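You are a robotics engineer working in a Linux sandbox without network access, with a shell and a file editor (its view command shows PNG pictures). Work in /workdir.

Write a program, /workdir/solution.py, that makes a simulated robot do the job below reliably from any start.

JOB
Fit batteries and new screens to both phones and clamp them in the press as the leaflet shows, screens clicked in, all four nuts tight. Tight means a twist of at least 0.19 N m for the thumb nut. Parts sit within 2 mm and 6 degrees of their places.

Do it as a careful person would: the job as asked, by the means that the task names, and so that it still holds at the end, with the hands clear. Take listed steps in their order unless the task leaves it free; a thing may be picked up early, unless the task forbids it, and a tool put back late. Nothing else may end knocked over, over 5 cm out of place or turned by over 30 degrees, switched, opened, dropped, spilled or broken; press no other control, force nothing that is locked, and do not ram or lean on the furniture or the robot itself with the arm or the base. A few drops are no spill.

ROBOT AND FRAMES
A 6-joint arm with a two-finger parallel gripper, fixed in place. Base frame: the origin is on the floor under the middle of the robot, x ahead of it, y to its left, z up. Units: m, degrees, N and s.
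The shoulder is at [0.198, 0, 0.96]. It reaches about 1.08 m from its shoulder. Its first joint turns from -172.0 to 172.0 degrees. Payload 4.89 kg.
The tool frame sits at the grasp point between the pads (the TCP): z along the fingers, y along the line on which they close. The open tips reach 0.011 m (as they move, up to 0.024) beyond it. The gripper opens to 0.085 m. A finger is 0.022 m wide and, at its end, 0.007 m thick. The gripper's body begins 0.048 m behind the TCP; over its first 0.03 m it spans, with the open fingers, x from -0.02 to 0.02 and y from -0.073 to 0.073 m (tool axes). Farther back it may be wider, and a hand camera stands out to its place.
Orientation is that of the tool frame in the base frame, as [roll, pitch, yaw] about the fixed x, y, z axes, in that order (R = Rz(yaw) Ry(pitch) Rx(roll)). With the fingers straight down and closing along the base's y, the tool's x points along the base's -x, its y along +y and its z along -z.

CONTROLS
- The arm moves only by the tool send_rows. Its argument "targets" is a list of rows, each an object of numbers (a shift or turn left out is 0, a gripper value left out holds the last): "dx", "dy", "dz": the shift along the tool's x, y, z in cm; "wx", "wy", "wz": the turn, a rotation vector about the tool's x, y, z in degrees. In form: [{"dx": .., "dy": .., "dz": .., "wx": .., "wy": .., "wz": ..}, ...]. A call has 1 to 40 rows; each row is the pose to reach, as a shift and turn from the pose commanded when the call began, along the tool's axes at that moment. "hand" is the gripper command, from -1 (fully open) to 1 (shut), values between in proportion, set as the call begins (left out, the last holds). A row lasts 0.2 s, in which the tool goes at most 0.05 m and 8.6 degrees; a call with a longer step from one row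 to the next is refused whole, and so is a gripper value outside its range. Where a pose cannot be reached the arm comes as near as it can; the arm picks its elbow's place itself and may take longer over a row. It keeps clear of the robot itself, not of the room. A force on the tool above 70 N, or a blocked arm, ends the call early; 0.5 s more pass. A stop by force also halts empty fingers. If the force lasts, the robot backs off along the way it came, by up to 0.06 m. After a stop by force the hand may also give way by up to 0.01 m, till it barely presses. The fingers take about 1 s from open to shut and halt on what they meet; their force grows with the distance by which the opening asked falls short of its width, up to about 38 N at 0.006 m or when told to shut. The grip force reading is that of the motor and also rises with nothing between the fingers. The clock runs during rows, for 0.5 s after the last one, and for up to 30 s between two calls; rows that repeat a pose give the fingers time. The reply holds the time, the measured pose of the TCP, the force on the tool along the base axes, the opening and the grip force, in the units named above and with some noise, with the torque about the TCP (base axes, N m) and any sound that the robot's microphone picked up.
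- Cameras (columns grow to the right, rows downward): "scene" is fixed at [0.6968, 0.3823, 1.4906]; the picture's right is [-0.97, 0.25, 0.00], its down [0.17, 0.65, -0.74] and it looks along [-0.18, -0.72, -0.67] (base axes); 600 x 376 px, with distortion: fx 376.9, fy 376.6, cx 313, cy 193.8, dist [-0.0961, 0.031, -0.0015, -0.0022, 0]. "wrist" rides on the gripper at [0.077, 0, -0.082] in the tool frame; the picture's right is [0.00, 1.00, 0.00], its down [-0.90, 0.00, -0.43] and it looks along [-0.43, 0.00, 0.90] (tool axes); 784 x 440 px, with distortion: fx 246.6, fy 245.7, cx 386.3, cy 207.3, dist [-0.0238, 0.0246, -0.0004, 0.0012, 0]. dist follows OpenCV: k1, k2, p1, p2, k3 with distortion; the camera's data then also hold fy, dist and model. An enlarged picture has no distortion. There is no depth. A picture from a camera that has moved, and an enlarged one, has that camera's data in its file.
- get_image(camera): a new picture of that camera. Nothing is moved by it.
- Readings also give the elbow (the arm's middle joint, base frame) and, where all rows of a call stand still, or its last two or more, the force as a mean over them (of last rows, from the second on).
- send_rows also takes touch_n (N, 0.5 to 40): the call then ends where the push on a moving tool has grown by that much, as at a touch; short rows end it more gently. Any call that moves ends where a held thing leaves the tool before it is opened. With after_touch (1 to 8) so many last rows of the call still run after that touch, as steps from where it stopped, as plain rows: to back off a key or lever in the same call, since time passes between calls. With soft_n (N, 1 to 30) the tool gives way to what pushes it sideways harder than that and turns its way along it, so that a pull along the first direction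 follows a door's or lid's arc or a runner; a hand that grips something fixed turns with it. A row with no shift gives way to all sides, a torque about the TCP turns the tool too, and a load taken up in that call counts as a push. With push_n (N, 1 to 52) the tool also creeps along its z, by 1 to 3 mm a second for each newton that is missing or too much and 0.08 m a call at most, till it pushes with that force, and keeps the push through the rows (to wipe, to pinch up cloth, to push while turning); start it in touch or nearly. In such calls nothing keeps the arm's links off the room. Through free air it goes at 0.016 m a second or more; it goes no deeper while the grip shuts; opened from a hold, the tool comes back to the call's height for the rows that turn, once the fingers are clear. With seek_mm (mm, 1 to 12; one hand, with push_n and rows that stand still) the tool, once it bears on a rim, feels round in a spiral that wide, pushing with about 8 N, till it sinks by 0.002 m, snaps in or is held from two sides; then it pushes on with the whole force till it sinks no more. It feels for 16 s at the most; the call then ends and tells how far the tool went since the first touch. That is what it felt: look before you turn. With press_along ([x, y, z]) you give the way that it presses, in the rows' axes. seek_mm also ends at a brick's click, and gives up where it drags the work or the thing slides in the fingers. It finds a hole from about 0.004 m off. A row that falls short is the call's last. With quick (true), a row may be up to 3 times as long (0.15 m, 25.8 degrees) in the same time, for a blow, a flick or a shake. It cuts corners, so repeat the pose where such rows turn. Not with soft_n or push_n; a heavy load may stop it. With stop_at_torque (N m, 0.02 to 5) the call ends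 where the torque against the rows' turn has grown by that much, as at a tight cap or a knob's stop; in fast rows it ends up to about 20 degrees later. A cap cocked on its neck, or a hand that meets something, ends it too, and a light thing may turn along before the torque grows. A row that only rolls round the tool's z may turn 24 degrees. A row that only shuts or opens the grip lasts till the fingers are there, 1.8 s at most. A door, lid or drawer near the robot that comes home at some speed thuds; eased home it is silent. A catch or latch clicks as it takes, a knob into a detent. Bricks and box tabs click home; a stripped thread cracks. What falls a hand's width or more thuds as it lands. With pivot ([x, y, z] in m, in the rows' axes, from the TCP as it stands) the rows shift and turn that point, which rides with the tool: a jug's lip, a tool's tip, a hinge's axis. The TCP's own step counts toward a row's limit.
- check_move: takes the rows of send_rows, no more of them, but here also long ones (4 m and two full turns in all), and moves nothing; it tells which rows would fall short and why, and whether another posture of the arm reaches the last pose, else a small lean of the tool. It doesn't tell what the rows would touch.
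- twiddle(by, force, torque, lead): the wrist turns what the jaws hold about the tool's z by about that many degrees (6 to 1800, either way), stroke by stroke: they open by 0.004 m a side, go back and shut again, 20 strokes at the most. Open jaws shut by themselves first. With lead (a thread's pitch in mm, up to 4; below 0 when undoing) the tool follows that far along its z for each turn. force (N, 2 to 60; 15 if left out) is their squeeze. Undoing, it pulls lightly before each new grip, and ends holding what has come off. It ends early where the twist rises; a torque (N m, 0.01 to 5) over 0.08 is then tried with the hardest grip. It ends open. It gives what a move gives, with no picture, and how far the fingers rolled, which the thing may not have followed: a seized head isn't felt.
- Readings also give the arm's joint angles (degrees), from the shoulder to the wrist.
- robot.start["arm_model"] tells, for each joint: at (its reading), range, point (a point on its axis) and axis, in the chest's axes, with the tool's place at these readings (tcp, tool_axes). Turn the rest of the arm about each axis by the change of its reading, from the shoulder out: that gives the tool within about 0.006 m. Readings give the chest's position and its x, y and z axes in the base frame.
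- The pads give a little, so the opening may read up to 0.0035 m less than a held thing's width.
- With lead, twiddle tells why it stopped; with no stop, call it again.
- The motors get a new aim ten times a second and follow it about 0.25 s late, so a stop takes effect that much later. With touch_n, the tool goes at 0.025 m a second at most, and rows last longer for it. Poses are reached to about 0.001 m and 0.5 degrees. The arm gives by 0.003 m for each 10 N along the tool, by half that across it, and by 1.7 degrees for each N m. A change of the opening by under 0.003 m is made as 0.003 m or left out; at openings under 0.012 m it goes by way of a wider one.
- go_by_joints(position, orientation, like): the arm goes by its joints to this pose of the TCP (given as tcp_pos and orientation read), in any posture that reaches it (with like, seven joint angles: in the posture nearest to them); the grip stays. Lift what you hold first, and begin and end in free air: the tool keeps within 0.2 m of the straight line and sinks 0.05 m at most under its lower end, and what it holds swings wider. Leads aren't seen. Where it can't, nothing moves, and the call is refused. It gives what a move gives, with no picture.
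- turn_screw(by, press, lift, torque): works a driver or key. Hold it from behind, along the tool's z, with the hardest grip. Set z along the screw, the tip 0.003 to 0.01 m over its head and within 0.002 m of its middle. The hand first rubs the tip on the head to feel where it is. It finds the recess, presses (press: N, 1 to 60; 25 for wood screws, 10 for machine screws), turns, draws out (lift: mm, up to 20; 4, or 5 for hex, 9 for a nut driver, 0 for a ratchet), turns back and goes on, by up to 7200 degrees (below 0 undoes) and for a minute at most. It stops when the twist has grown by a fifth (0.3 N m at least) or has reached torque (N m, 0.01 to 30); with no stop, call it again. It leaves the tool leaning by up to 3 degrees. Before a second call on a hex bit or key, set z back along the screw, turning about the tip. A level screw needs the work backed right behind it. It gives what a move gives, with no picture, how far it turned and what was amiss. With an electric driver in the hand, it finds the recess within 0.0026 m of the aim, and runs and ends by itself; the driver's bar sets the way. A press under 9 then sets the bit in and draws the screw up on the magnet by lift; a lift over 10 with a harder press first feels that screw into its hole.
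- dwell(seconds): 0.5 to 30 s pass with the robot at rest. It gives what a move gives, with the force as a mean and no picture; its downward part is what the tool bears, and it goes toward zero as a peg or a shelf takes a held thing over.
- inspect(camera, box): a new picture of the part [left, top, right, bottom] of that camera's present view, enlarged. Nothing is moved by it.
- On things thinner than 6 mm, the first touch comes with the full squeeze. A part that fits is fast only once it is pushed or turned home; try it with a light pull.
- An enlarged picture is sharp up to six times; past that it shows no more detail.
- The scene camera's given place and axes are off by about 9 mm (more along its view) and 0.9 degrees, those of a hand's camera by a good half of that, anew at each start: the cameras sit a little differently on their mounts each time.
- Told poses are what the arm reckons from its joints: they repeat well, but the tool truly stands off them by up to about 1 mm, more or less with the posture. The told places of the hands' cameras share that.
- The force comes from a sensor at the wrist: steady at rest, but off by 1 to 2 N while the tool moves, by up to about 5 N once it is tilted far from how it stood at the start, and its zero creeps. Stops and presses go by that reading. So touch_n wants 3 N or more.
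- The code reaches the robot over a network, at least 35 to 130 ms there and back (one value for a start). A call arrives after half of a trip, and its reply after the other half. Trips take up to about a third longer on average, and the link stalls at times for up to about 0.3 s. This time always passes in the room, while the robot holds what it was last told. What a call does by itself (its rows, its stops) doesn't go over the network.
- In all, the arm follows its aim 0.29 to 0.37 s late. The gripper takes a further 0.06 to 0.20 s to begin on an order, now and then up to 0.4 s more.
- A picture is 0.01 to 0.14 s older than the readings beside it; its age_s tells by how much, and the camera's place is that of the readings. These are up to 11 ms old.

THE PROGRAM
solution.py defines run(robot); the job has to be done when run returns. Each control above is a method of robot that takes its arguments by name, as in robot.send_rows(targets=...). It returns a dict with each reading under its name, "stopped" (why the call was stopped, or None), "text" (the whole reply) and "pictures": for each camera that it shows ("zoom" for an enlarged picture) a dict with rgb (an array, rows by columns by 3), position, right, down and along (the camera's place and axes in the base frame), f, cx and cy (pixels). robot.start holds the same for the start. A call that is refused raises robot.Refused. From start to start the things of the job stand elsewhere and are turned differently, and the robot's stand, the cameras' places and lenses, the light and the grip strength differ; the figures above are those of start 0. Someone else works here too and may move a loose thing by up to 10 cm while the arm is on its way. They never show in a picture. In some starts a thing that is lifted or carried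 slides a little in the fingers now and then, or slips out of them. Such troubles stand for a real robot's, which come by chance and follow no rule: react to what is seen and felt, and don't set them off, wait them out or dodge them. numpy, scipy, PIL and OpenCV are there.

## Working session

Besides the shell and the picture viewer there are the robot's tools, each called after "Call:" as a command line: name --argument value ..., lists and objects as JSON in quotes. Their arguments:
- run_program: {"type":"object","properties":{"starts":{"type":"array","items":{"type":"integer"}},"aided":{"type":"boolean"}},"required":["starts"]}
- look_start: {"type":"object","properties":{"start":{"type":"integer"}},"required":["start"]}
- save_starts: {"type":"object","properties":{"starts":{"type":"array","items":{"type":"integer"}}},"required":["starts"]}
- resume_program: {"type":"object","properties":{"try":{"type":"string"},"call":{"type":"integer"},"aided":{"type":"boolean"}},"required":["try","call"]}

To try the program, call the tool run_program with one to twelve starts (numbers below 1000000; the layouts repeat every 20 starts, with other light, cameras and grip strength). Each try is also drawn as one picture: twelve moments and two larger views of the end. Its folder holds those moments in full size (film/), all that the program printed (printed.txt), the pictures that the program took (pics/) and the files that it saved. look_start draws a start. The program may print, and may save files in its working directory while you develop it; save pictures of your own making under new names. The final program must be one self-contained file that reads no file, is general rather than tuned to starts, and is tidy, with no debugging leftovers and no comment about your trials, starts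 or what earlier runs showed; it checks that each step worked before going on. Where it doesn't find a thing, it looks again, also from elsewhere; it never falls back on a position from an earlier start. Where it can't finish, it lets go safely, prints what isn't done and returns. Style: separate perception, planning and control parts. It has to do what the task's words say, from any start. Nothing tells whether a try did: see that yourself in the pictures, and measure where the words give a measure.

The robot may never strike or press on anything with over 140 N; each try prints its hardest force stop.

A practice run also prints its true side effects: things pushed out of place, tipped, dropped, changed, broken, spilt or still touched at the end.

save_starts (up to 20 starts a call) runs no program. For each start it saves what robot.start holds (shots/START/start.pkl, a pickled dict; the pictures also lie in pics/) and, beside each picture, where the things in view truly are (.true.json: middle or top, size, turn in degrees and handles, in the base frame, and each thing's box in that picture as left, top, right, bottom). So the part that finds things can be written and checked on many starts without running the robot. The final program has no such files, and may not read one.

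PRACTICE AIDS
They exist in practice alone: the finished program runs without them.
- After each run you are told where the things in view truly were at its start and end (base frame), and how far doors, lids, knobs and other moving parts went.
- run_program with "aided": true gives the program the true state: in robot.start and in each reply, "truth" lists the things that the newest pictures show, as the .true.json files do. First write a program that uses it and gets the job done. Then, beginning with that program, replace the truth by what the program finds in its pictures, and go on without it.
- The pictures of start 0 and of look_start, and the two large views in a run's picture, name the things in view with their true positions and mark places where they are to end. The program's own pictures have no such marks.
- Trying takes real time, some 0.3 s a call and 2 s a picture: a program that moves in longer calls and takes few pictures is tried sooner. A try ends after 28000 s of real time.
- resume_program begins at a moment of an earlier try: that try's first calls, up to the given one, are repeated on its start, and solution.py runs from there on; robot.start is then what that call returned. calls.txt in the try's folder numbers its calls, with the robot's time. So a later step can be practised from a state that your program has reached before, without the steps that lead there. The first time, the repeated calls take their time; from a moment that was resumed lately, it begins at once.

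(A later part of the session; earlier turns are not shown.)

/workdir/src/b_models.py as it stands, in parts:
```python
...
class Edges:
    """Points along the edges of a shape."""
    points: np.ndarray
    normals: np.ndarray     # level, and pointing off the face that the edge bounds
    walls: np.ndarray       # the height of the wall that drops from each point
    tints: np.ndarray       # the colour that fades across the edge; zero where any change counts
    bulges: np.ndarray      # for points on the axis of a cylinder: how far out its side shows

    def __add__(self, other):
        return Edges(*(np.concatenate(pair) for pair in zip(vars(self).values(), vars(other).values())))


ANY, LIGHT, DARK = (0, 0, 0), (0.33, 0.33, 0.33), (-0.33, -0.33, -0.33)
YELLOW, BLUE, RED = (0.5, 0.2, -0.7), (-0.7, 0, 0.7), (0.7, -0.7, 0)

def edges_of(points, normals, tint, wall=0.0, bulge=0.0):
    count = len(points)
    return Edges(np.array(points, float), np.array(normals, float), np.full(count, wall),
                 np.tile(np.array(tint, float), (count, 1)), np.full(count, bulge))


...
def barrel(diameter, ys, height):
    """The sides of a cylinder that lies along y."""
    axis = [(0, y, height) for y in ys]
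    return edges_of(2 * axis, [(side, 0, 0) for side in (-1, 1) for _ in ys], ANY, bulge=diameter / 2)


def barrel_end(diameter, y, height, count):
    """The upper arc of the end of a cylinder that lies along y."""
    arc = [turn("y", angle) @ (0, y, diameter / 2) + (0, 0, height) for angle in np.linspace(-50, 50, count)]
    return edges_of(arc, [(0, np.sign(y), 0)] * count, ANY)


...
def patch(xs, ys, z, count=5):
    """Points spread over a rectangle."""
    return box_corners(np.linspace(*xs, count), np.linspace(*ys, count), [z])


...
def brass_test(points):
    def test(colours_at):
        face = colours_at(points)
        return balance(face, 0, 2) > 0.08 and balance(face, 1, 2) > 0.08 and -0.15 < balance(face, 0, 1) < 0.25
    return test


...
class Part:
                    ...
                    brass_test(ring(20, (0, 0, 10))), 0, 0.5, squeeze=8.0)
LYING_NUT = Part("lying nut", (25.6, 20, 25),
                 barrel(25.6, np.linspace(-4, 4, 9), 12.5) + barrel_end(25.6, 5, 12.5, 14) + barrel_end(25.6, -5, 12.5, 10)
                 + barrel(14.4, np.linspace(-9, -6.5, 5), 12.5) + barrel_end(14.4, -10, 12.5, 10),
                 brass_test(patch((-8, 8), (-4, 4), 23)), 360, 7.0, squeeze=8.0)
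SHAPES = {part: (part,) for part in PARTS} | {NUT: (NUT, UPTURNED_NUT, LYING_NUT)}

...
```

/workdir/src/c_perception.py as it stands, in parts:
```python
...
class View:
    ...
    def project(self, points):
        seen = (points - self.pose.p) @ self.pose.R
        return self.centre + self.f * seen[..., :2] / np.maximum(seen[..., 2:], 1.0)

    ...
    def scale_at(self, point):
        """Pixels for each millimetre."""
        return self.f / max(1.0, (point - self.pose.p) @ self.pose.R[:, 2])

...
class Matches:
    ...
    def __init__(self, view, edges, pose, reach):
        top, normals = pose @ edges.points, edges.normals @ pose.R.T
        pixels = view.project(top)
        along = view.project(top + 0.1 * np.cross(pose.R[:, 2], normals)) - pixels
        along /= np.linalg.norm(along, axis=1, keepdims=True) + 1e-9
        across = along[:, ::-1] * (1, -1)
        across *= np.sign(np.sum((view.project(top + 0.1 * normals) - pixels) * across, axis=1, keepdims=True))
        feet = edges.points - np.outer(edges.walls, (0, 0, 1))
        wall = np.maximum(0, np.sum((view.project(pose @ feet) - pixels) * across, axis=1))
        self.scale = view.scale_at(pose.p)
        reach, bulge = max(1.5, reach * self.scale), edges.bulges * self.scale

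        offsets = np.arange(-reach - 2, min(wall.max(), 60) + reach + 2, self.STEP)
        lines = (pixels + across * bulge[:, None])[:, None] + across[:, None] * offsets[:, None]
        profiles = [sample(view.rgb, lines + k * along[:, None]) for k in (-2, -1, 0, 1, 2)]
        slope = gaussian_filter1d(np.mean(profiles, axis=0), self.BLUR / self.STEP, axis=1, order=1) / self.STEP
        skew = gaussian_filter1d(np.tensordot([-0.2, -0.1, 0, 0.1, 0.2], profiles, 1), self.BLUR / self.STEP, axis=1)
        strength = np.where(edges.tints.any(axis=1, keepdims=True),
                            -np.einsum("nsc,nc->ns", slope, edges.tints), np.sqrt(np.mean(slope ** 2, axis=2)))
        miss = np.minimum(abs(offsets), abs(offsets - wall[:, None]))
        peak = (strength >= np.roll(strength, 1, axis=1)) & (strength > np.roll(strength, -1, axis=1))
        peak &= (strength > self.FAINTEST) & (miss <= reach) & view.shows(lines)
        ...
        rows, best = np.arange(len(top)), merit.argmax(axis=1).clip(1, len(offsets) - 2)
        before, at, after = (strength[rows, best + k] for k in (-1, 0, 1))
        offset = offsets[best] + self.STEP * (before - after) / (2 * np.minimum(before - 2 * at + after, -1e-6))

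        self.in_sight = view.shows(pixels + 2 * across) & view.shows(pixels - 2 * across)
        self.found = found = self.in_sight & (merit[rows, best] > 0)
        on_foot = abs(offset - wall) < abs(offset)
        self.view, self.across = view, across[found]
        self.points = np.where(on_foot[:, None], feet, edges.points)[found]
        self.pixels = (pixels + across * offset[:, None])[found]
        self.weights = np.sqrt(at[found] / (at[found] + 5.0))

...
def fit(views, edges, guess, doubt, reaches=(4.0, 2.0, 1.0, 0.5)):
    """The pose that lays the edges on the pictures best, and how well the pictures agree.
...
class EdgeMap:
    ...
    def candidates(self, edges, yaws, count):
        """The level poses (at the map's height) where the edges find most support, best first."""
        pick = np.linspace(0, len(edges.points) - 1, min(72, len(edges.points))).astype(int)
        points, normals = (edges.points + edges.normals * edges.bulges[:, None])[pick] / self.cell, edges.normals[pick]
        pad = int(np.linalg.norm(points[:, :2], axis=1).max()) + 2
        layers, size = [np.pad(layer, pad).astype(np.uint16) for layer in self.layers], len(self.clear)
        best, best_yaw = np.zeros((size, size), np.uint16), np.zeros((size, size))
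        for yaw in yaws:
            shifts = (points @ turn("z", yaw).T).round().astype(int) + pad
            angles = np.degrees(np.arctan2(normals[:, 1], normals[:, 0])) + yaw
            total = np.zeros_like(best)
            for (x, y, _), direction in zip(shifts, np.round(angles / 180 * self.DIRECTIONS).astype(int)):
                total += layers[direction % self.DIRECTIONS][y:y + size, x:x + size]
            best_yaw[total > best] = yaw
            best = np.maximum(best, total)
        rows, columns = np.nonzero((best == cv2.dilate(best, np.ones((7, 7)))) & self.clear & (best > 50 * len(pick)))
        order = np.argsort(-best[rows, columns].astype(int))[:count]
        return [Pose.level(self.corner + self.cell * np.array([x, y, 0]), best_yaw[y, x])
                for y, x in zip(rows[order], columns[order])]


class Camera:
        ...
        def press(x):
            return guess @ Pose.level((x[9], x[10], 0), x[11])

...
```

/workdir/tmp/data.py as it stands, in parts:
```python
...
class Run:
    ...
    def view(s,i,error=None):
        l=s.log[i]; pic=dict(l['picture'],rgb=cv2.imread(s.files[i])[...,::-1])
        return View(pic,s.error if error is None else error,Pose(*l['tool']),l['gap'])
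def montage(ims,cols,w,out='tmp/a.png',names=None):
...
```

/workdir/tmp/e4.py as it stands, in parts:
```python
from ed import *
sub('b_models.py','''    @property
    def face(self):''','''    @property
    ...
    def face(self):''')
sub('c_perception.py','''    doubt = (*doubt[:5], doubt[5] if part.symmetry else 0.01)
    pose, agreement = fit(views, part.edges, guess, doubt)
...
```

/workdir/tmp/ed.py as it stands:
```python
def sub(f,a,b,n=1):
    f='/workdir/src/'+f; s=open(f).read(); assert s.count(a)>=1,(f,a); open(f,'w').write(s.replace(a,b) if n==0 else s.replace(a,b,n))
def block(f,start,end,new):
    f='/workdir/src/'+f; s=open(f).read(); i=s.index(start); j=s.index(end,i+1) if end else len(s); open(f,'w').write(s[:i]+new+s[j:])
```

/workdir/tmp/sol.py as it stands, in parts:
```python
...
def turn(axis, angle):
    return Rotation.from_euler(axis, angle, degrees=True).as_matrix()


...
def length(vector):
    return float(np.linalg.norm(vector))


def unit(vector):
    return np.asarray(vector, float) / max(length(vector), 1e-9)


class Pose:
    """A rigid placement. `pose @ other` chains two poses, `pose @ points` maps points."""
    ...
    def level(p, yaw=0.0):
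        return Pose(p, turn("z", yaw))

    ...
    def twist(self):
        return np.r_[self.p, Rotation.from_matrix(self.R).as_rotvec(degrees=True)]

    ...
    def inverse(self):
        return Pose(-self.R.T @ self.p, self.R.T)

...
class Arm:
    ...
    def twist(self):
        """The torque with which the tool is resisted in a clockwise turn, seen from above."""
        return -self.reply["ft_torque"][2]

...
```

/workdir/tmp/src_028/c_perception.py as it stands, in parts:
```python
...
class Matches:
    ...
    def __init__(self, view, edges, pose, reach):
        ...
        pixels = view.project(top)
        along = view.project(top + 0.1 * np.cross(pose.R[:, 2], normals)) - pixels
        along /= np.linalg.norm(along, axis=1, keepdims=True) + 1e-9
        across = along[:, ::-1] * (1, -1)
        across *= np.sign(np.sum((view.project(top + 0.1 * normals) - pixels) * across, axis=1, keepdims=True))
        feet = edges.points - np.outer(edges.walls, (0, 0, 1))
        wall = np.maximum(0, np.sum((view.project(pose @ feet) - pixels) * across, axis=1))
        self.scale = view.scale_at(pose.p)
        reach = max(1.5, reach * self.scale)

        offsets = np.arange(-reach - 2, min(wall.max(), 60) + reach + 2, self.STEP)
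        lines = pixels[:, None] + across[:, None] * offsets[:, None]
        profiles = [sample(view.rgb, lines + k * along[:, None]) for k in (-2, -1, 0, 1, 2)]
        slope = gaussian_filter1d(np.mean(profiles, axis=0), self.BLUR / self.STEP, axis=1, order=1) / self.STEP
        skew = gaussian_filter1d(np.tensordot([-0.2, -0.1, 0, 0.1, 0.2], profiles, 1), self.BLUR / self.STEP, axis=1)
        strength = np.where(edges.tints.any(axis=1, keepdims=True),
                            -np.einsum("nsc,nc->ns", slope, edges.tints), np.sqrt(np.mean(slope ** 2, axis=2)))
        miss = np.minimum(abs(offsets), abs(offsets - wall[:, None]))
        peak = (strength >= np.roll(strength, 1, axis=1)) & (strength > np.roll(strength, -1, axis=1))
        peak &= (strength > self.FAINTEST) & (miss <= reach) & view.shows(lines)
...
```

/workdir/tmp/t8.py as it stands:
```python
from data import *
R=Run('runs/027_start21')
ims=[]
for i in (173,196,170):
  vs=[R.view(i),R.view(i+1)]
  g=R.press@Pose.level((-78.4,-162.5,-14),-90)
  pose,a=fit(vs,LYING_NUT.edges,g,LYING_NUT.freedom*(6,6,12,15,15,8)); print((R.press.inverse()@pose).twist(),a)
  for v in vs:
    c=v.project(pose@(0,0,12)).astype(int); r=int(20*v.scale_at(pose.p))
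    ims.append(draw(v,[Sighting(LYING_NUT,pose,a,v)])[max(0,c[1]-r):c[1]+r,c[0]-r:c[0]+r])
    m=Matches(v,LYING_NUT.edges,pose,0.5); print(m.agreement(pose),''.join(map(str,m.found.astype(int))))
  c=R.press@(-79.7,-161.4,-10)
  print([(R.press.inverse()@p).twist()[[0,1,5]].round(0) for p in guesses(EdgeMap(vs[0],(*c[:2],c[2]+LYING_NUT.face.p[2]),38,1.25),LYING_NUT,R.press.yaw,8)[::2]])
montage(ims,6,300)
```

View /workdir/tmp/a.png

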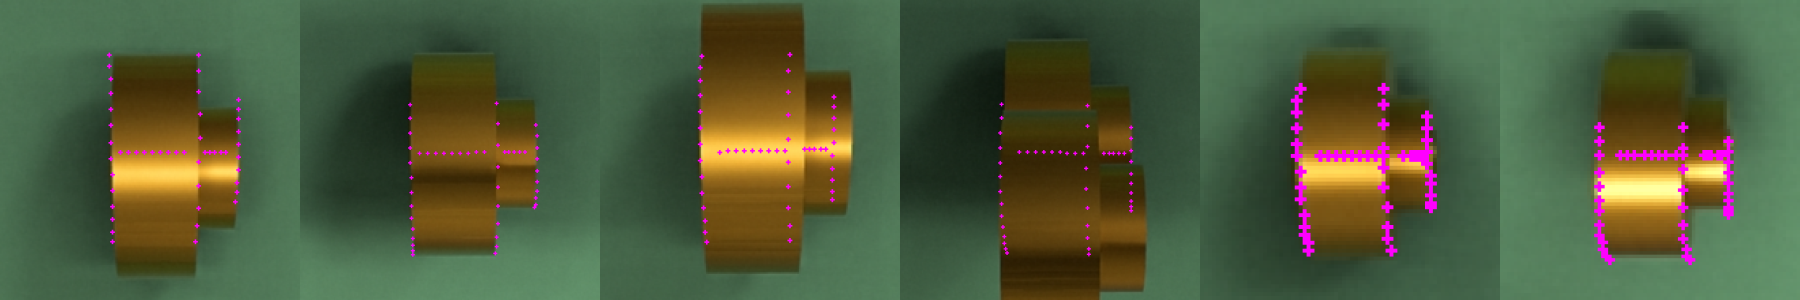

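```bash
cd /workdir/tmp && cat > e5.py <<'EOF'
from ed import *
sub('b_models.py',"for _ in ys], ANY, bulge","for _ in ys], YELLOW, bulge")
sub('b_models.py',"def barrel_end(diameter, y, height, count):","def barrel_end(diameter, y, height, tint):")
sub('b_models.py',"np.linspace(-50, 50, count)]","np.linspace(-50, 50, 10)]")
sub('b_models.py',"[(0, np.sign(y), 0)] * count, ANY)","[(0, np.sign(y), 0)] * len(arc), tint)")
block('b_models.py','LYING_NUT = Part','SHAPES =','''LYING_NUT = Part("lying nut", (25.6, 20, 25.4),
                 barrel(25.8, np.linspace(-4, 4, 9), 12.7) + barrel_end(25.8, 5, 12.7, ANY) + barrel_end(25.8, -5, 12.7, ANY)
                 + barrel(14.2, np.linspace(-9, -6.5, 5), 12.7) + barrel_end(14.2, -10, 12.7, YELLOW),
                 brass_test(patch((-8, 8), (-4, 4), 23)), 360, 7.0, squeeze=8.0)
''')
EOF
python3 e5.py; cd ..; ./build.sh; sed -i 's/(173,196,170)/(173,170)/' tmp/t8.py; python3 tmp/t8.py; for d in 14.6 15; do sed "s/14\.2/$d/g" src/b_models.py > /tmp/b.py; cat src/a_* /tmp/b.py src/[c-f]_* > tmp/sol.py; python3 tmp/t8.py | head -3; done; ./build.sh
```

```text
[ -77.83 -163.45  -10.53    1.78   -1.78  -89.58] 0.7413793103448276
0.603448275862069 1111111101111111111111111110111101111000000000001111111100
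0.8793103448275862 1111111111111111110111111111011101001111111111110111111111
[array([ -79., -162.,  -90.])]
[ -79.22 -161.88  -14.15   -0.76    0.76  -89.2 ] 0.5948275862068966
0.6724137931034483 1111111110111111110111111111111111010101111011110111110011
0.5344827586206896 0111111110111111110011111011001111100101111011110001101000
[array([ -79., -164.,  -90.]), array([-103., -158.,  -12.])]
[ -77.78 -163.47  -10.66    1.89   -1.89  -89.45] 0.7586206896551724
0.6724137931034483 1111111101111111111111111110111101111000000000001111111100
0.8275862068965517 1111111111111111110111111111011101001111111111110111111111
[ -77.76 -163.49  -10.98    1.91   -1.91  -89.22] 0.6982758620689655
0.7241379310344828 1111111111111111111111111110111101111000000000001111111100
0.7586206896551724 1111111111111111110111111111111101001011111000000111111111
```

```bash
cd /workdir && cat > tmp/t8b.py <<'EOF'
from data import *
R=Run('runs/027_start21')
ims=[]
for i in (173,174,170):
    v=R.view(i); pose=R.press@Pose.level((-78.4,-162.5,-14),-90)
    c=v.project(pose@(0,0,12)).astype(int); r=int(18*v.scale_at(pose.p)); k=600/(2*r)
    im=cv2.resize(v.rgb[c[1]-r:c[1]+r,c[0]-r:c[0]+r],(600,600),interpolation=cv2.INTER_CUBIC).clip(0,255).astype(np.uint8)
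    pose=fit([R.view(173),R.view(174)],LYING_NUT.edges,pose,(3,3,0,0,0,3))[0]
    for d,y in ((26,5),(26,-5),(14.4,-10)):
        for q in v.project(pose@np.array([turn('y',a)@(0,y,d/2)+(0,0,12.7) for a in range(-120,121,10)])): cv2.circle(im,tuple((((q-c+r+0.5)*k)-0.5).round().astype(int).tolist()),2,(255,0,255),-1)
    ims.append(im)
print((R.press.inverse()@pose).twist())
montage(ims,3,600)
EOF
python3 tmp/t8b.py
```

```text
[ -78.75 -162.07  -14.      0.     -0.    -89.36]
```

View /workdir/tmp/a.png

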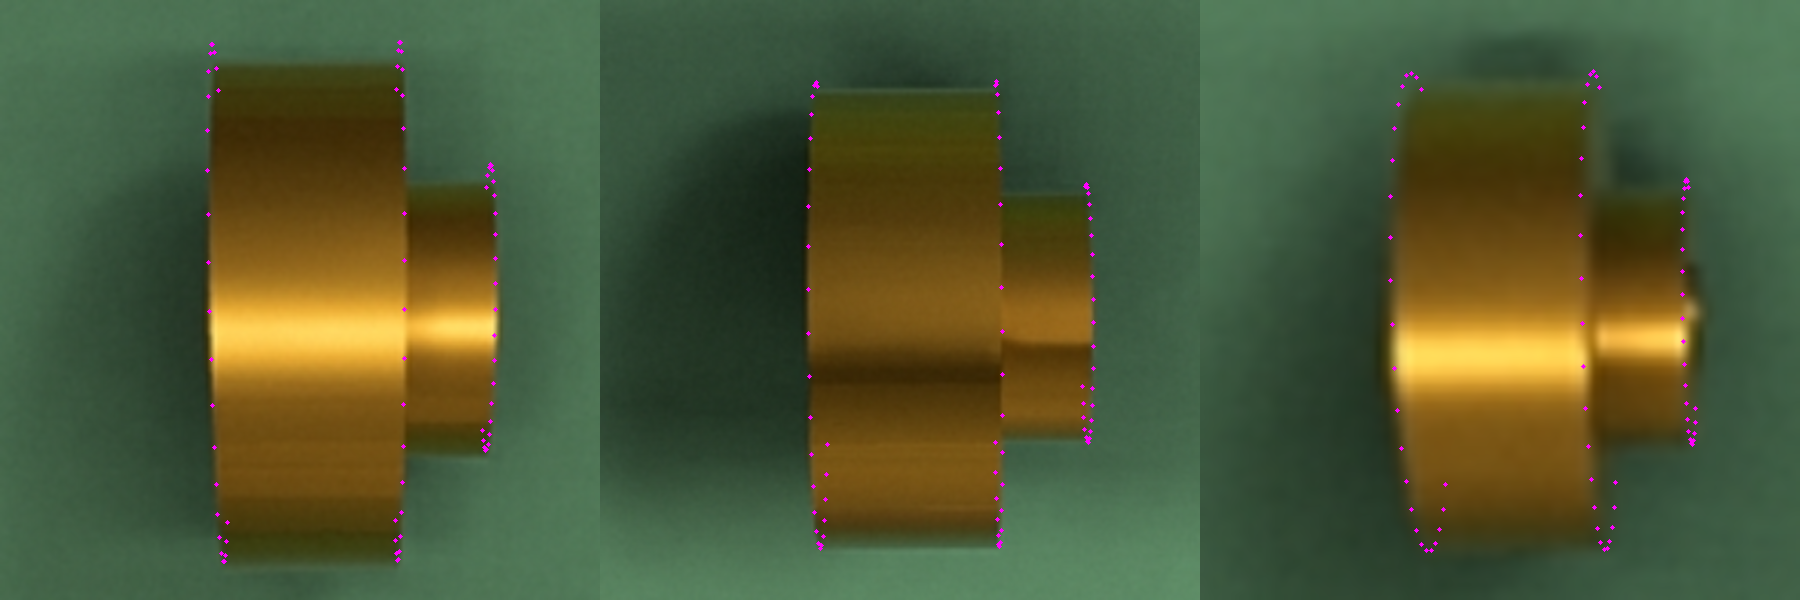

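```bash
cd /workdir/tmp && cat > e6.py <<'EOF'
from ed import *
sub('b_models.py',"for points on the axis of a cylinder: how far out its side shows","for points on the axis of a cylinder along y: how far towards +x its side shows")
sub('b_models.py','''vars(other).values())))
''','''vars(other).values())))

    def seen_from(self, eye):
        return self.points + np.outer(self.bulges, unit(np.cross((0, 1, 0), eye - self.points.mean(axis=0))))
''')
sub('b_models.py','''    axis = [(0, y, height) for y in ys]
    return edges_of(2 * axis, [(side, 0, 0) for side in (-1, 1) for _ in ys], YELLOW, bulge=diameter / 2)
''','''    left, right = (edges_of([(0, y, height) for y in ys], [(side, 0, 0)] * len(ys), YELLOW, bulge=side * diameter / 2)
                   for side in (-1, 1))
    return left + right
''')
sub('b_models.py','25.8','25.5',0); sub('b_models.py','14.2','14',0)
sub('c_perception.py','''        reach, bulge = max(1.5, reach * self.scale), edges.bulges * self.scale
''','''        reach = max(1.5, reach * self.scale)
''')
sub('c_perception.py',"lines = (pixels + across * bulge[:, None])[:, None] + across[:, None] * offsets[:, None]","lines = pixels[:, None] + across[:, None] * offsets[:, None]")
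sub('c_perception.py',"(edges.points + edges.normals * edges.bulges[:, None])[pick] / self.cell","edges.seen_from((0, 0, 1000))[pick] / self.cell")
sub('c_perception.py',"        top, normals = pose @ edges.points, edges.normals @ pose.R.T\n","        points = edges.seen_from(pose.inverse() @ view.pose.p)\n        top, normals = pose @ points, edges.normals @ pose.R.T\n")
sub('c_perception.py',"feet = edges.points - np.outer","feet = points - np.outer")
sub('c_perception.py',"np.where(on_foot[:, None], feet, edges.points)","np.where(on_foot[:, None], feet, points)")
EOF
python3 e6.py; cd ..; ./build.sh; python3 tmp/t8.py; python3 tmp/t9.py runs/027_start21 nut | sed -n 1,9p
```

```text
[ -78.97 -161.49  -15.25   -0.41    0.41  -89.61] 0.9655172413793103
1.0 1111111111111111111111111111111111111111111111111111111111
0.9310344827586207 1111111111111111111111111111111101001111111111110111111111
[array([ -79., -162.,  -90.])]
[ -79.34 -161.33  -15.43   -1.23    1.23  -89.12] 0.5603448275862069
0.603448275862069 1111111110111111110111111111111111011101111011110111111011
0.5172413793103449 0111111110111111110011111011011111100101111001110011011000
[array([ -79., -164.,  -90.]), array([-103., -158.,  -12.])]
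027_start21 149 25 truth (array([-305.,  146.,   -7.]), 0) -> ('nut', 0, 1.0) [-0.7  1.1  0. ] 0s
027_start21 153 90 truth None -> ('nut', 13, 0.71) None 16s
027_start21 155 25 truth (array([-225.,   58.,    0.]), 13) -> ('nut', 12, 0.99) [-0.7  0.2 -1.1] 0s
027_start21 161 25 truth (array([-404.,  195.,   -7.]), 0) -> ('nut', 0, 1.0) [-0.2  0.3  0.3] 0s
027_start21 165 90 truth (array([-134.,   49.,   -7.]), 180) -> ('upturned nut', 0, 1.0) [-0.6  1.1  0.6] 2s
027_start21 167 25 truth (array([-134.,   49.,   -7.]), 180) -> ('upturned nut', 0, 1.0) [-0.7  1.2  0.5] 0s
027_start21 170 90 truth (array([ -81., -162.,   -2.]), 90) -> None None 15s
027_start21 173 25 truth (array([ -81., -162.,   -2.]), 90) -> ('lying nut', 0, 0.97) [-0.4  1.  -1.1] 0s
027_start21 175 25 truth None -> None None 7s
```

```bash
cd /workdir && awk '/^> bring washer.*#592/,/#668 /' runs/027_start22/trace.txt | grep -v '^      fit\|picture\|^> examine\|^< bring\|^> bring' | sed 's/  */ /g; s/send //' | cut -c1-150 | grep -v "hand': -1.0" | head -64
```

```text
> take washer #592 lean 15 swing -15 tips [ 0. -11.2 2.7] open 24
 #593 769.9 {'hand': 0.44} p[-107.7 -54.7 69.8] F[ 0. 0.3 -0.1] T0.01 gap 29.9/1.1
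 #594 771.3 {'hand': 0.44} p[-105.2 -70.5 70.3] F[ 1. 0.6 -0.4] T0.05 gap 23.9/0.1
 #595 772.4 {'hand': 0.44} p[-105.1 -69.8 40.9] F[ 0.6 1.1 -0.6] T0.05 gap 23.9/0.0
 #597 773.5 {} p[-105.4 -70.7 35.4] F[-0.8 3.2 7.9] T-0.05 gap 23.9/0.2 !! heard: pop
 #598 775.0 {'touch_n': 3.5} p[-105.5 -70.5 36.6] F[0.8 1.1 6. ] T0.05 gap 23.9/0.7 !! heard: snap stopped in row 5: touch
 #599 776.0 {} p[-105.7 -70.9 34.1] F[-0.2 3.6 7.6] T-0.01 gap 23.9/0.8
 #600 777.2 {'hand': 0.51} p[-105.4 -71. 30.8] F[0.2 1.8 2.9] T0.06 gap 21.3/0.0
 #601 778.4 {'hand': 0.58} p[-105.4 -71. 30.8] F[ 0.7 1. -0.3] T0.05 gap 17.9/0.1
 #602 779.7 {'hand': 0.65} p[-105.4 -71. 30.8] F[ 0.6 1. -0.3] T0.04 gap 15.1/0.1
 #603 780.9 {'hand': 0.72} p[-105.4 -71. 30.8] F[ 0.6 1. -0.3] T0.06 gap 12.0/0.1
 #604 782.3 {'hand': 0.44} p[-106.3 -70.7 31. ] F[ 2. 2.6 -0.3] T0.03 gap 23.9/0.0
< take washer: None (13s)
< examine washer: <washer [-104.3 -65.29 0.04 0. 0. -0. ] 1.00> (5s)
< examine washer: <washer [-104.13 -65.3 0.33 0. 0. -0. ] 1.00> (4s)
> take washer #614 lean -15 swing 15 tips [ 0. 11.2 2.7] open 24
 #615 794.1 {'hand': 0.44} p[-107.6 -55.7 69.5] F[ 0.1 0.5 -0.6] T0.01 gap 23.7/0.0
 #616 795.6 {'hand': 0.44} p[-105.4 -61.3 70. ] F[ 0.4 -0.5 0. ] T0.0 gap 23.7/0.0
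 #617 796.6 {'hand': 0.44} p[-105.6 -60.6 40.7] F[ 0.4 0.1 -0.2] T0.0 gap 23.7/0.0
 #618 797.6 {} p[-106.3 -61.1 32.6] F[2. 1.2 0.6] T0.02 gap 23.7/0.0
 #619 799.4 {'touch_n': 3.5} p[-106.4 -60.4 29.5] F[ 1.2 0.8 -0.5] T0.0 gap 23.7/0.1 !! stopped in row 6: touch
 #620 800.4 {} p[-106.4 -59.8 28.2] F[2.8 2.6 2.5] T-0.01 gap 23.1/0.1
 #621 801.7 {'hand': 0.51} p[-104.9 -60.4 27.3] F[1.1 0.5 0.5] T0.0 gap 20.3/0.0
 #622 802.9 {'hand': 0.58} p[-104.9 -60.3 27.3] F[ 0.2 -0.2 -0.2] T0.0 gap 17.2/0.0
 #623 804.1 {'hand': 0.65} p[-105.1 -60.3 28. ] F[-0.2 -0.2 1.3] T0.02 gap 14.3/0.5
 #624 810.1 {'hand': 0.72} p[-105.1 -60.4 28.1] F[-0.4 -0.2 3.1] T0.0 gap 10.4/0.0
 #625 811.8 {'hand': 0.44} p[-106.5 -60.8 27.2] F[2. 2. 1.6] T0.0 gap 23.9/0.0
< take washer: None (20s)
< examine washer: <washer [-102.29 -64.02 -1.05 0. 0. -0. ] 1.00> (5s)
< examine washer: <washer [-101.91 -64.23 0.47 0. 0. -0. ] 1.00> (4s)
> take washer #635 lean 15 swing -30 tips [ 0. -11.2 2.7] open 24
 #636 822.3 {'hand': 0.44} p[-111.7 -58.9 69.8] F[ 0.1 1. -0.7] T0.01 gap 28.3/1.1
 #637 825.1 {'hand': 0.44} p[-103.7 -68.4 69.5] F[ 1.3 0.4 -0.5] T0.04 gap 23.7/0.0
 #638 826.1 {'hand': 0.44} p[-104.6 -68.1 40.7] F[0.5 0.2 0. ] T0.04 gap 23.7/0.0
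 #639 827.2 {} p[-104.9 -68.1 33.1] F[0.9 1.7 0. ] T0.03 gap 23.7/0.0
 #640 829.3 {'touch_n': 3.5} p[-105.2 -68.1 27.9] F[1.2 1.5 0. ] T0.04 gap 23.7/0.1 !! stopped in row 8: touch
 #641 830.3 {} p[-105.4 -67.7 25.9] F[3.6 4.3 2.8] T0.03 gap 23.1/0.1
 #642 832.1 {'hand': 0.51} p[-104. -68.1 25.7] F[2.7 2.2 2.1] T0.04 gap 20.3/0.1
 #643 833.4 {'hand': 0.58} p[-103.7 -68. 25.8] F[0.9 0.9 2.7] T0.05 gap 17.2/1.3
 #644 834.6 {'hand': 0.65} p[-103.7 -67.7 25.9] F[0.6 0.9 2.6] T0.04 gap 16.9/38.3 | washer [-8. -0. 24.] t0
 #645 835.8 {'hand': 0.72} p[-103.7 -67.6 25.9] F[0.7 1.7 2.5] T0.05 gap 16.9/20.9 | washer [-8. -0. 24.] t0
 #647 837.2 {} p[-104.2 -68.1 37.2] F[ 0.9 1.1 -1. ] T0.03 gap 16.9/20.9 | washer [-8. -0. 25.] t0
< take washer: [-9.24 -1.56 23.84] look [-0.03 0.38 -0.86 -0.03 0.05 0. ] (15s)
> place washer at the front in the gold bay #647
 #648 838.2 {} p[-104.4 -68.2 39. ] F[ 0.8 1. -1.3] T0.02 gap 16.9/21.1 | washer [-8. -0. 24.] t0
 #649 839.5 {} p[-104.3 -68.3 69.5] F[ 1.5 0.7 -1.1] T0.06 gap 16.9/21.1 | washer [-8. -0. 24.] t0
 #650 841.1 {} p[-53.3 -80.8 69.8] F[ 0.7 1.5 -1.1] T0.05 gap 16.9/20.8 | washer [-8. 0. 24.] t0
> measure washer #650
< measure washer: [-8.58 -1.9 24.22] look [-0.03 0.38 -0.86 -0.03 0.05 0. ] (1s)
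 #652 842.2 {} p[-53.8 -79.8 69.7] F[ 0.7 1. -0.6] T0.05 gap 16.9/21.2 | washer [-8. 0. 24.] t1
 #653 843.4 {'touch_n': 6.0} p[-54. -79.5 64. ] F[ 0.6 1. -0.5] T0.07 gap 16.4/21.7 | washer [-8. 0. 24.] t1
 #654 845.8 {'touch_n': 6.0} p[-53.6 -79.8 58.8] F[ 0.4 1.5 -0.8] T0.05 gap 16.4/20.1 !! stopped in row 9: touch | washer [-8. 0. 24.] t7
 #655 847.0 {} p[-53.9 -79. 65.4] F[ 0.9 1.5 -1.2] T0.07 gap 16.4/20.0 | washer [-8. 1. 24.] t6
> measure washer #655
< measure washer: [-8.58 -1.9 24.22] look [-0.03 0.38 -0.86 -0.03 0.05 0. ] (1s)
 #657 848.4 {} p[-53.9 -79. 65.3] F[ 0.7 1.4 -1. ] T0.06 gap 16.4/19.8 | washer [-8. 1. 24.] t6
 #658 849.4 {'touch_n': 6.0} p[-53.9 -79.1 64.4] F[ 0.9 1.2 -0.8] T0.07 gap 16.4/20.2 | washer [-8. 1. 25.] t6
 #659 854.2 {'touch_n': 6.0} p[-53.8 -80.1 45.9] F[-0.8 4.1 2.4] T0.07 gap 16.9/24.0 | washer [-8. 0. 23.] t1
 #660 856.1 {'hand': 0.45} p[-53.7 -80.2 46.1] F[ 0.7 1.3 -0.5] T0.06 gap 23.7/0.0
 #661 857.1 {} p[-54. -79.6 69.6] F[ 0.6 1.3 -1.3] T0.05 gap 23.7/0.0
< place washer at the front in the gold bay: True (25s)
> settle washer at the front in the gold bay #661
> inspect washer at the front in the gold bay #661
< inspect washer at the front in the gold bay: <washer [-52.24 -77.52 21.16 -0. 0.01 0. ] 0.86> (2s)
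```

```bash
cd /workdir && python3 - <<'EOF'
import sys; sys.path.insert(0,'tmp')
from data import *
R=Run('runs/027_start22'); last={}
for i,l in enumerate(R.log):
    if l['call']<440: continue
    for t in l['truth'] or []:
        p=(R.press.inverse()@(1000*np.array(t['centre'])))
        if t['name'] in ('silicone pad','press plate','white screen') and abs(p[0]+52)<15 and abs(p[1])<25 and p[2]<24:
            if t['name'] not in last or length(p-last[t['name']])>1.5: print(l['call'],l['tag'][:20],t['name'],p.round(0),t.get('tilt')); last[t['name']]=p
EOF
grep -n 'heard\|^< feel' runs/027_start22/trace.txt | sed 's/  */ /g' | cut -c1-140 | tail -22
```

```text
440 examine pad white screen [-54.  -1.   6.] 0
462 inspect pad in the g silicone pad [-54.  -1.  10.] 0
518 inspect plate in the press plate [-54.  -1.  20.] 0
530 inspect plate in the press plate [-55.  -1.  16.] 0
607 examine washer press plate [-55.  -1.  18.] 2
628 examine washer press plate [-54.  -1.  16.] 0
663 inspect washer at th silicone pad [-46.  11.  10.] 0
663 inspect washer at th press plate [-54.  -2.  18.] 2
29:< feel : -1.72 (7s)
113:< feel : -0.30 (7s)
163:< feel : -0.40 (6s)
214:< feel : -0.20 (7s)
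265:< feel : -0.40 (7s)
580: #359 476.3 send {} p[-51.7 0.3 31.4] F[-4.7 5.8 24.9] T0.03 gap 0.0/38.9 !! heard: snap
673: #415 541.6 send {} p[52. 0.7 31.8] F[-0. 3.6 16. ] T0.02 gap 0.0/39.0 !! heard: snap
761:< feel : 0.00 (7s)
811:< feel : -0.40 (6s)
861:< feel : 3.50 (5s)
868:< feel : 1.40 (6s)
880:< feel : -0.10 (6s)
939:< feel : -0.30 (6s)
994: #597 773.5 send {} p[-105.4 -70.7 35.4] F[-0.8 3.2 7.9] T-0.05 gap 23.9/0.2 !! heard: pop
995: #598 775.0 send {'touch_n': 3.5} p[-105.5 -70.5 36.6] F[0.8 1.1 6. ] T0.05 gap 23.9/0.7 !! heard: snap stopped in row 5: touch
1107:< feel : -1.70 (7s)
1174:< feel : -0.10 (10s)
1360:< feel : 3.60 (9s)
```

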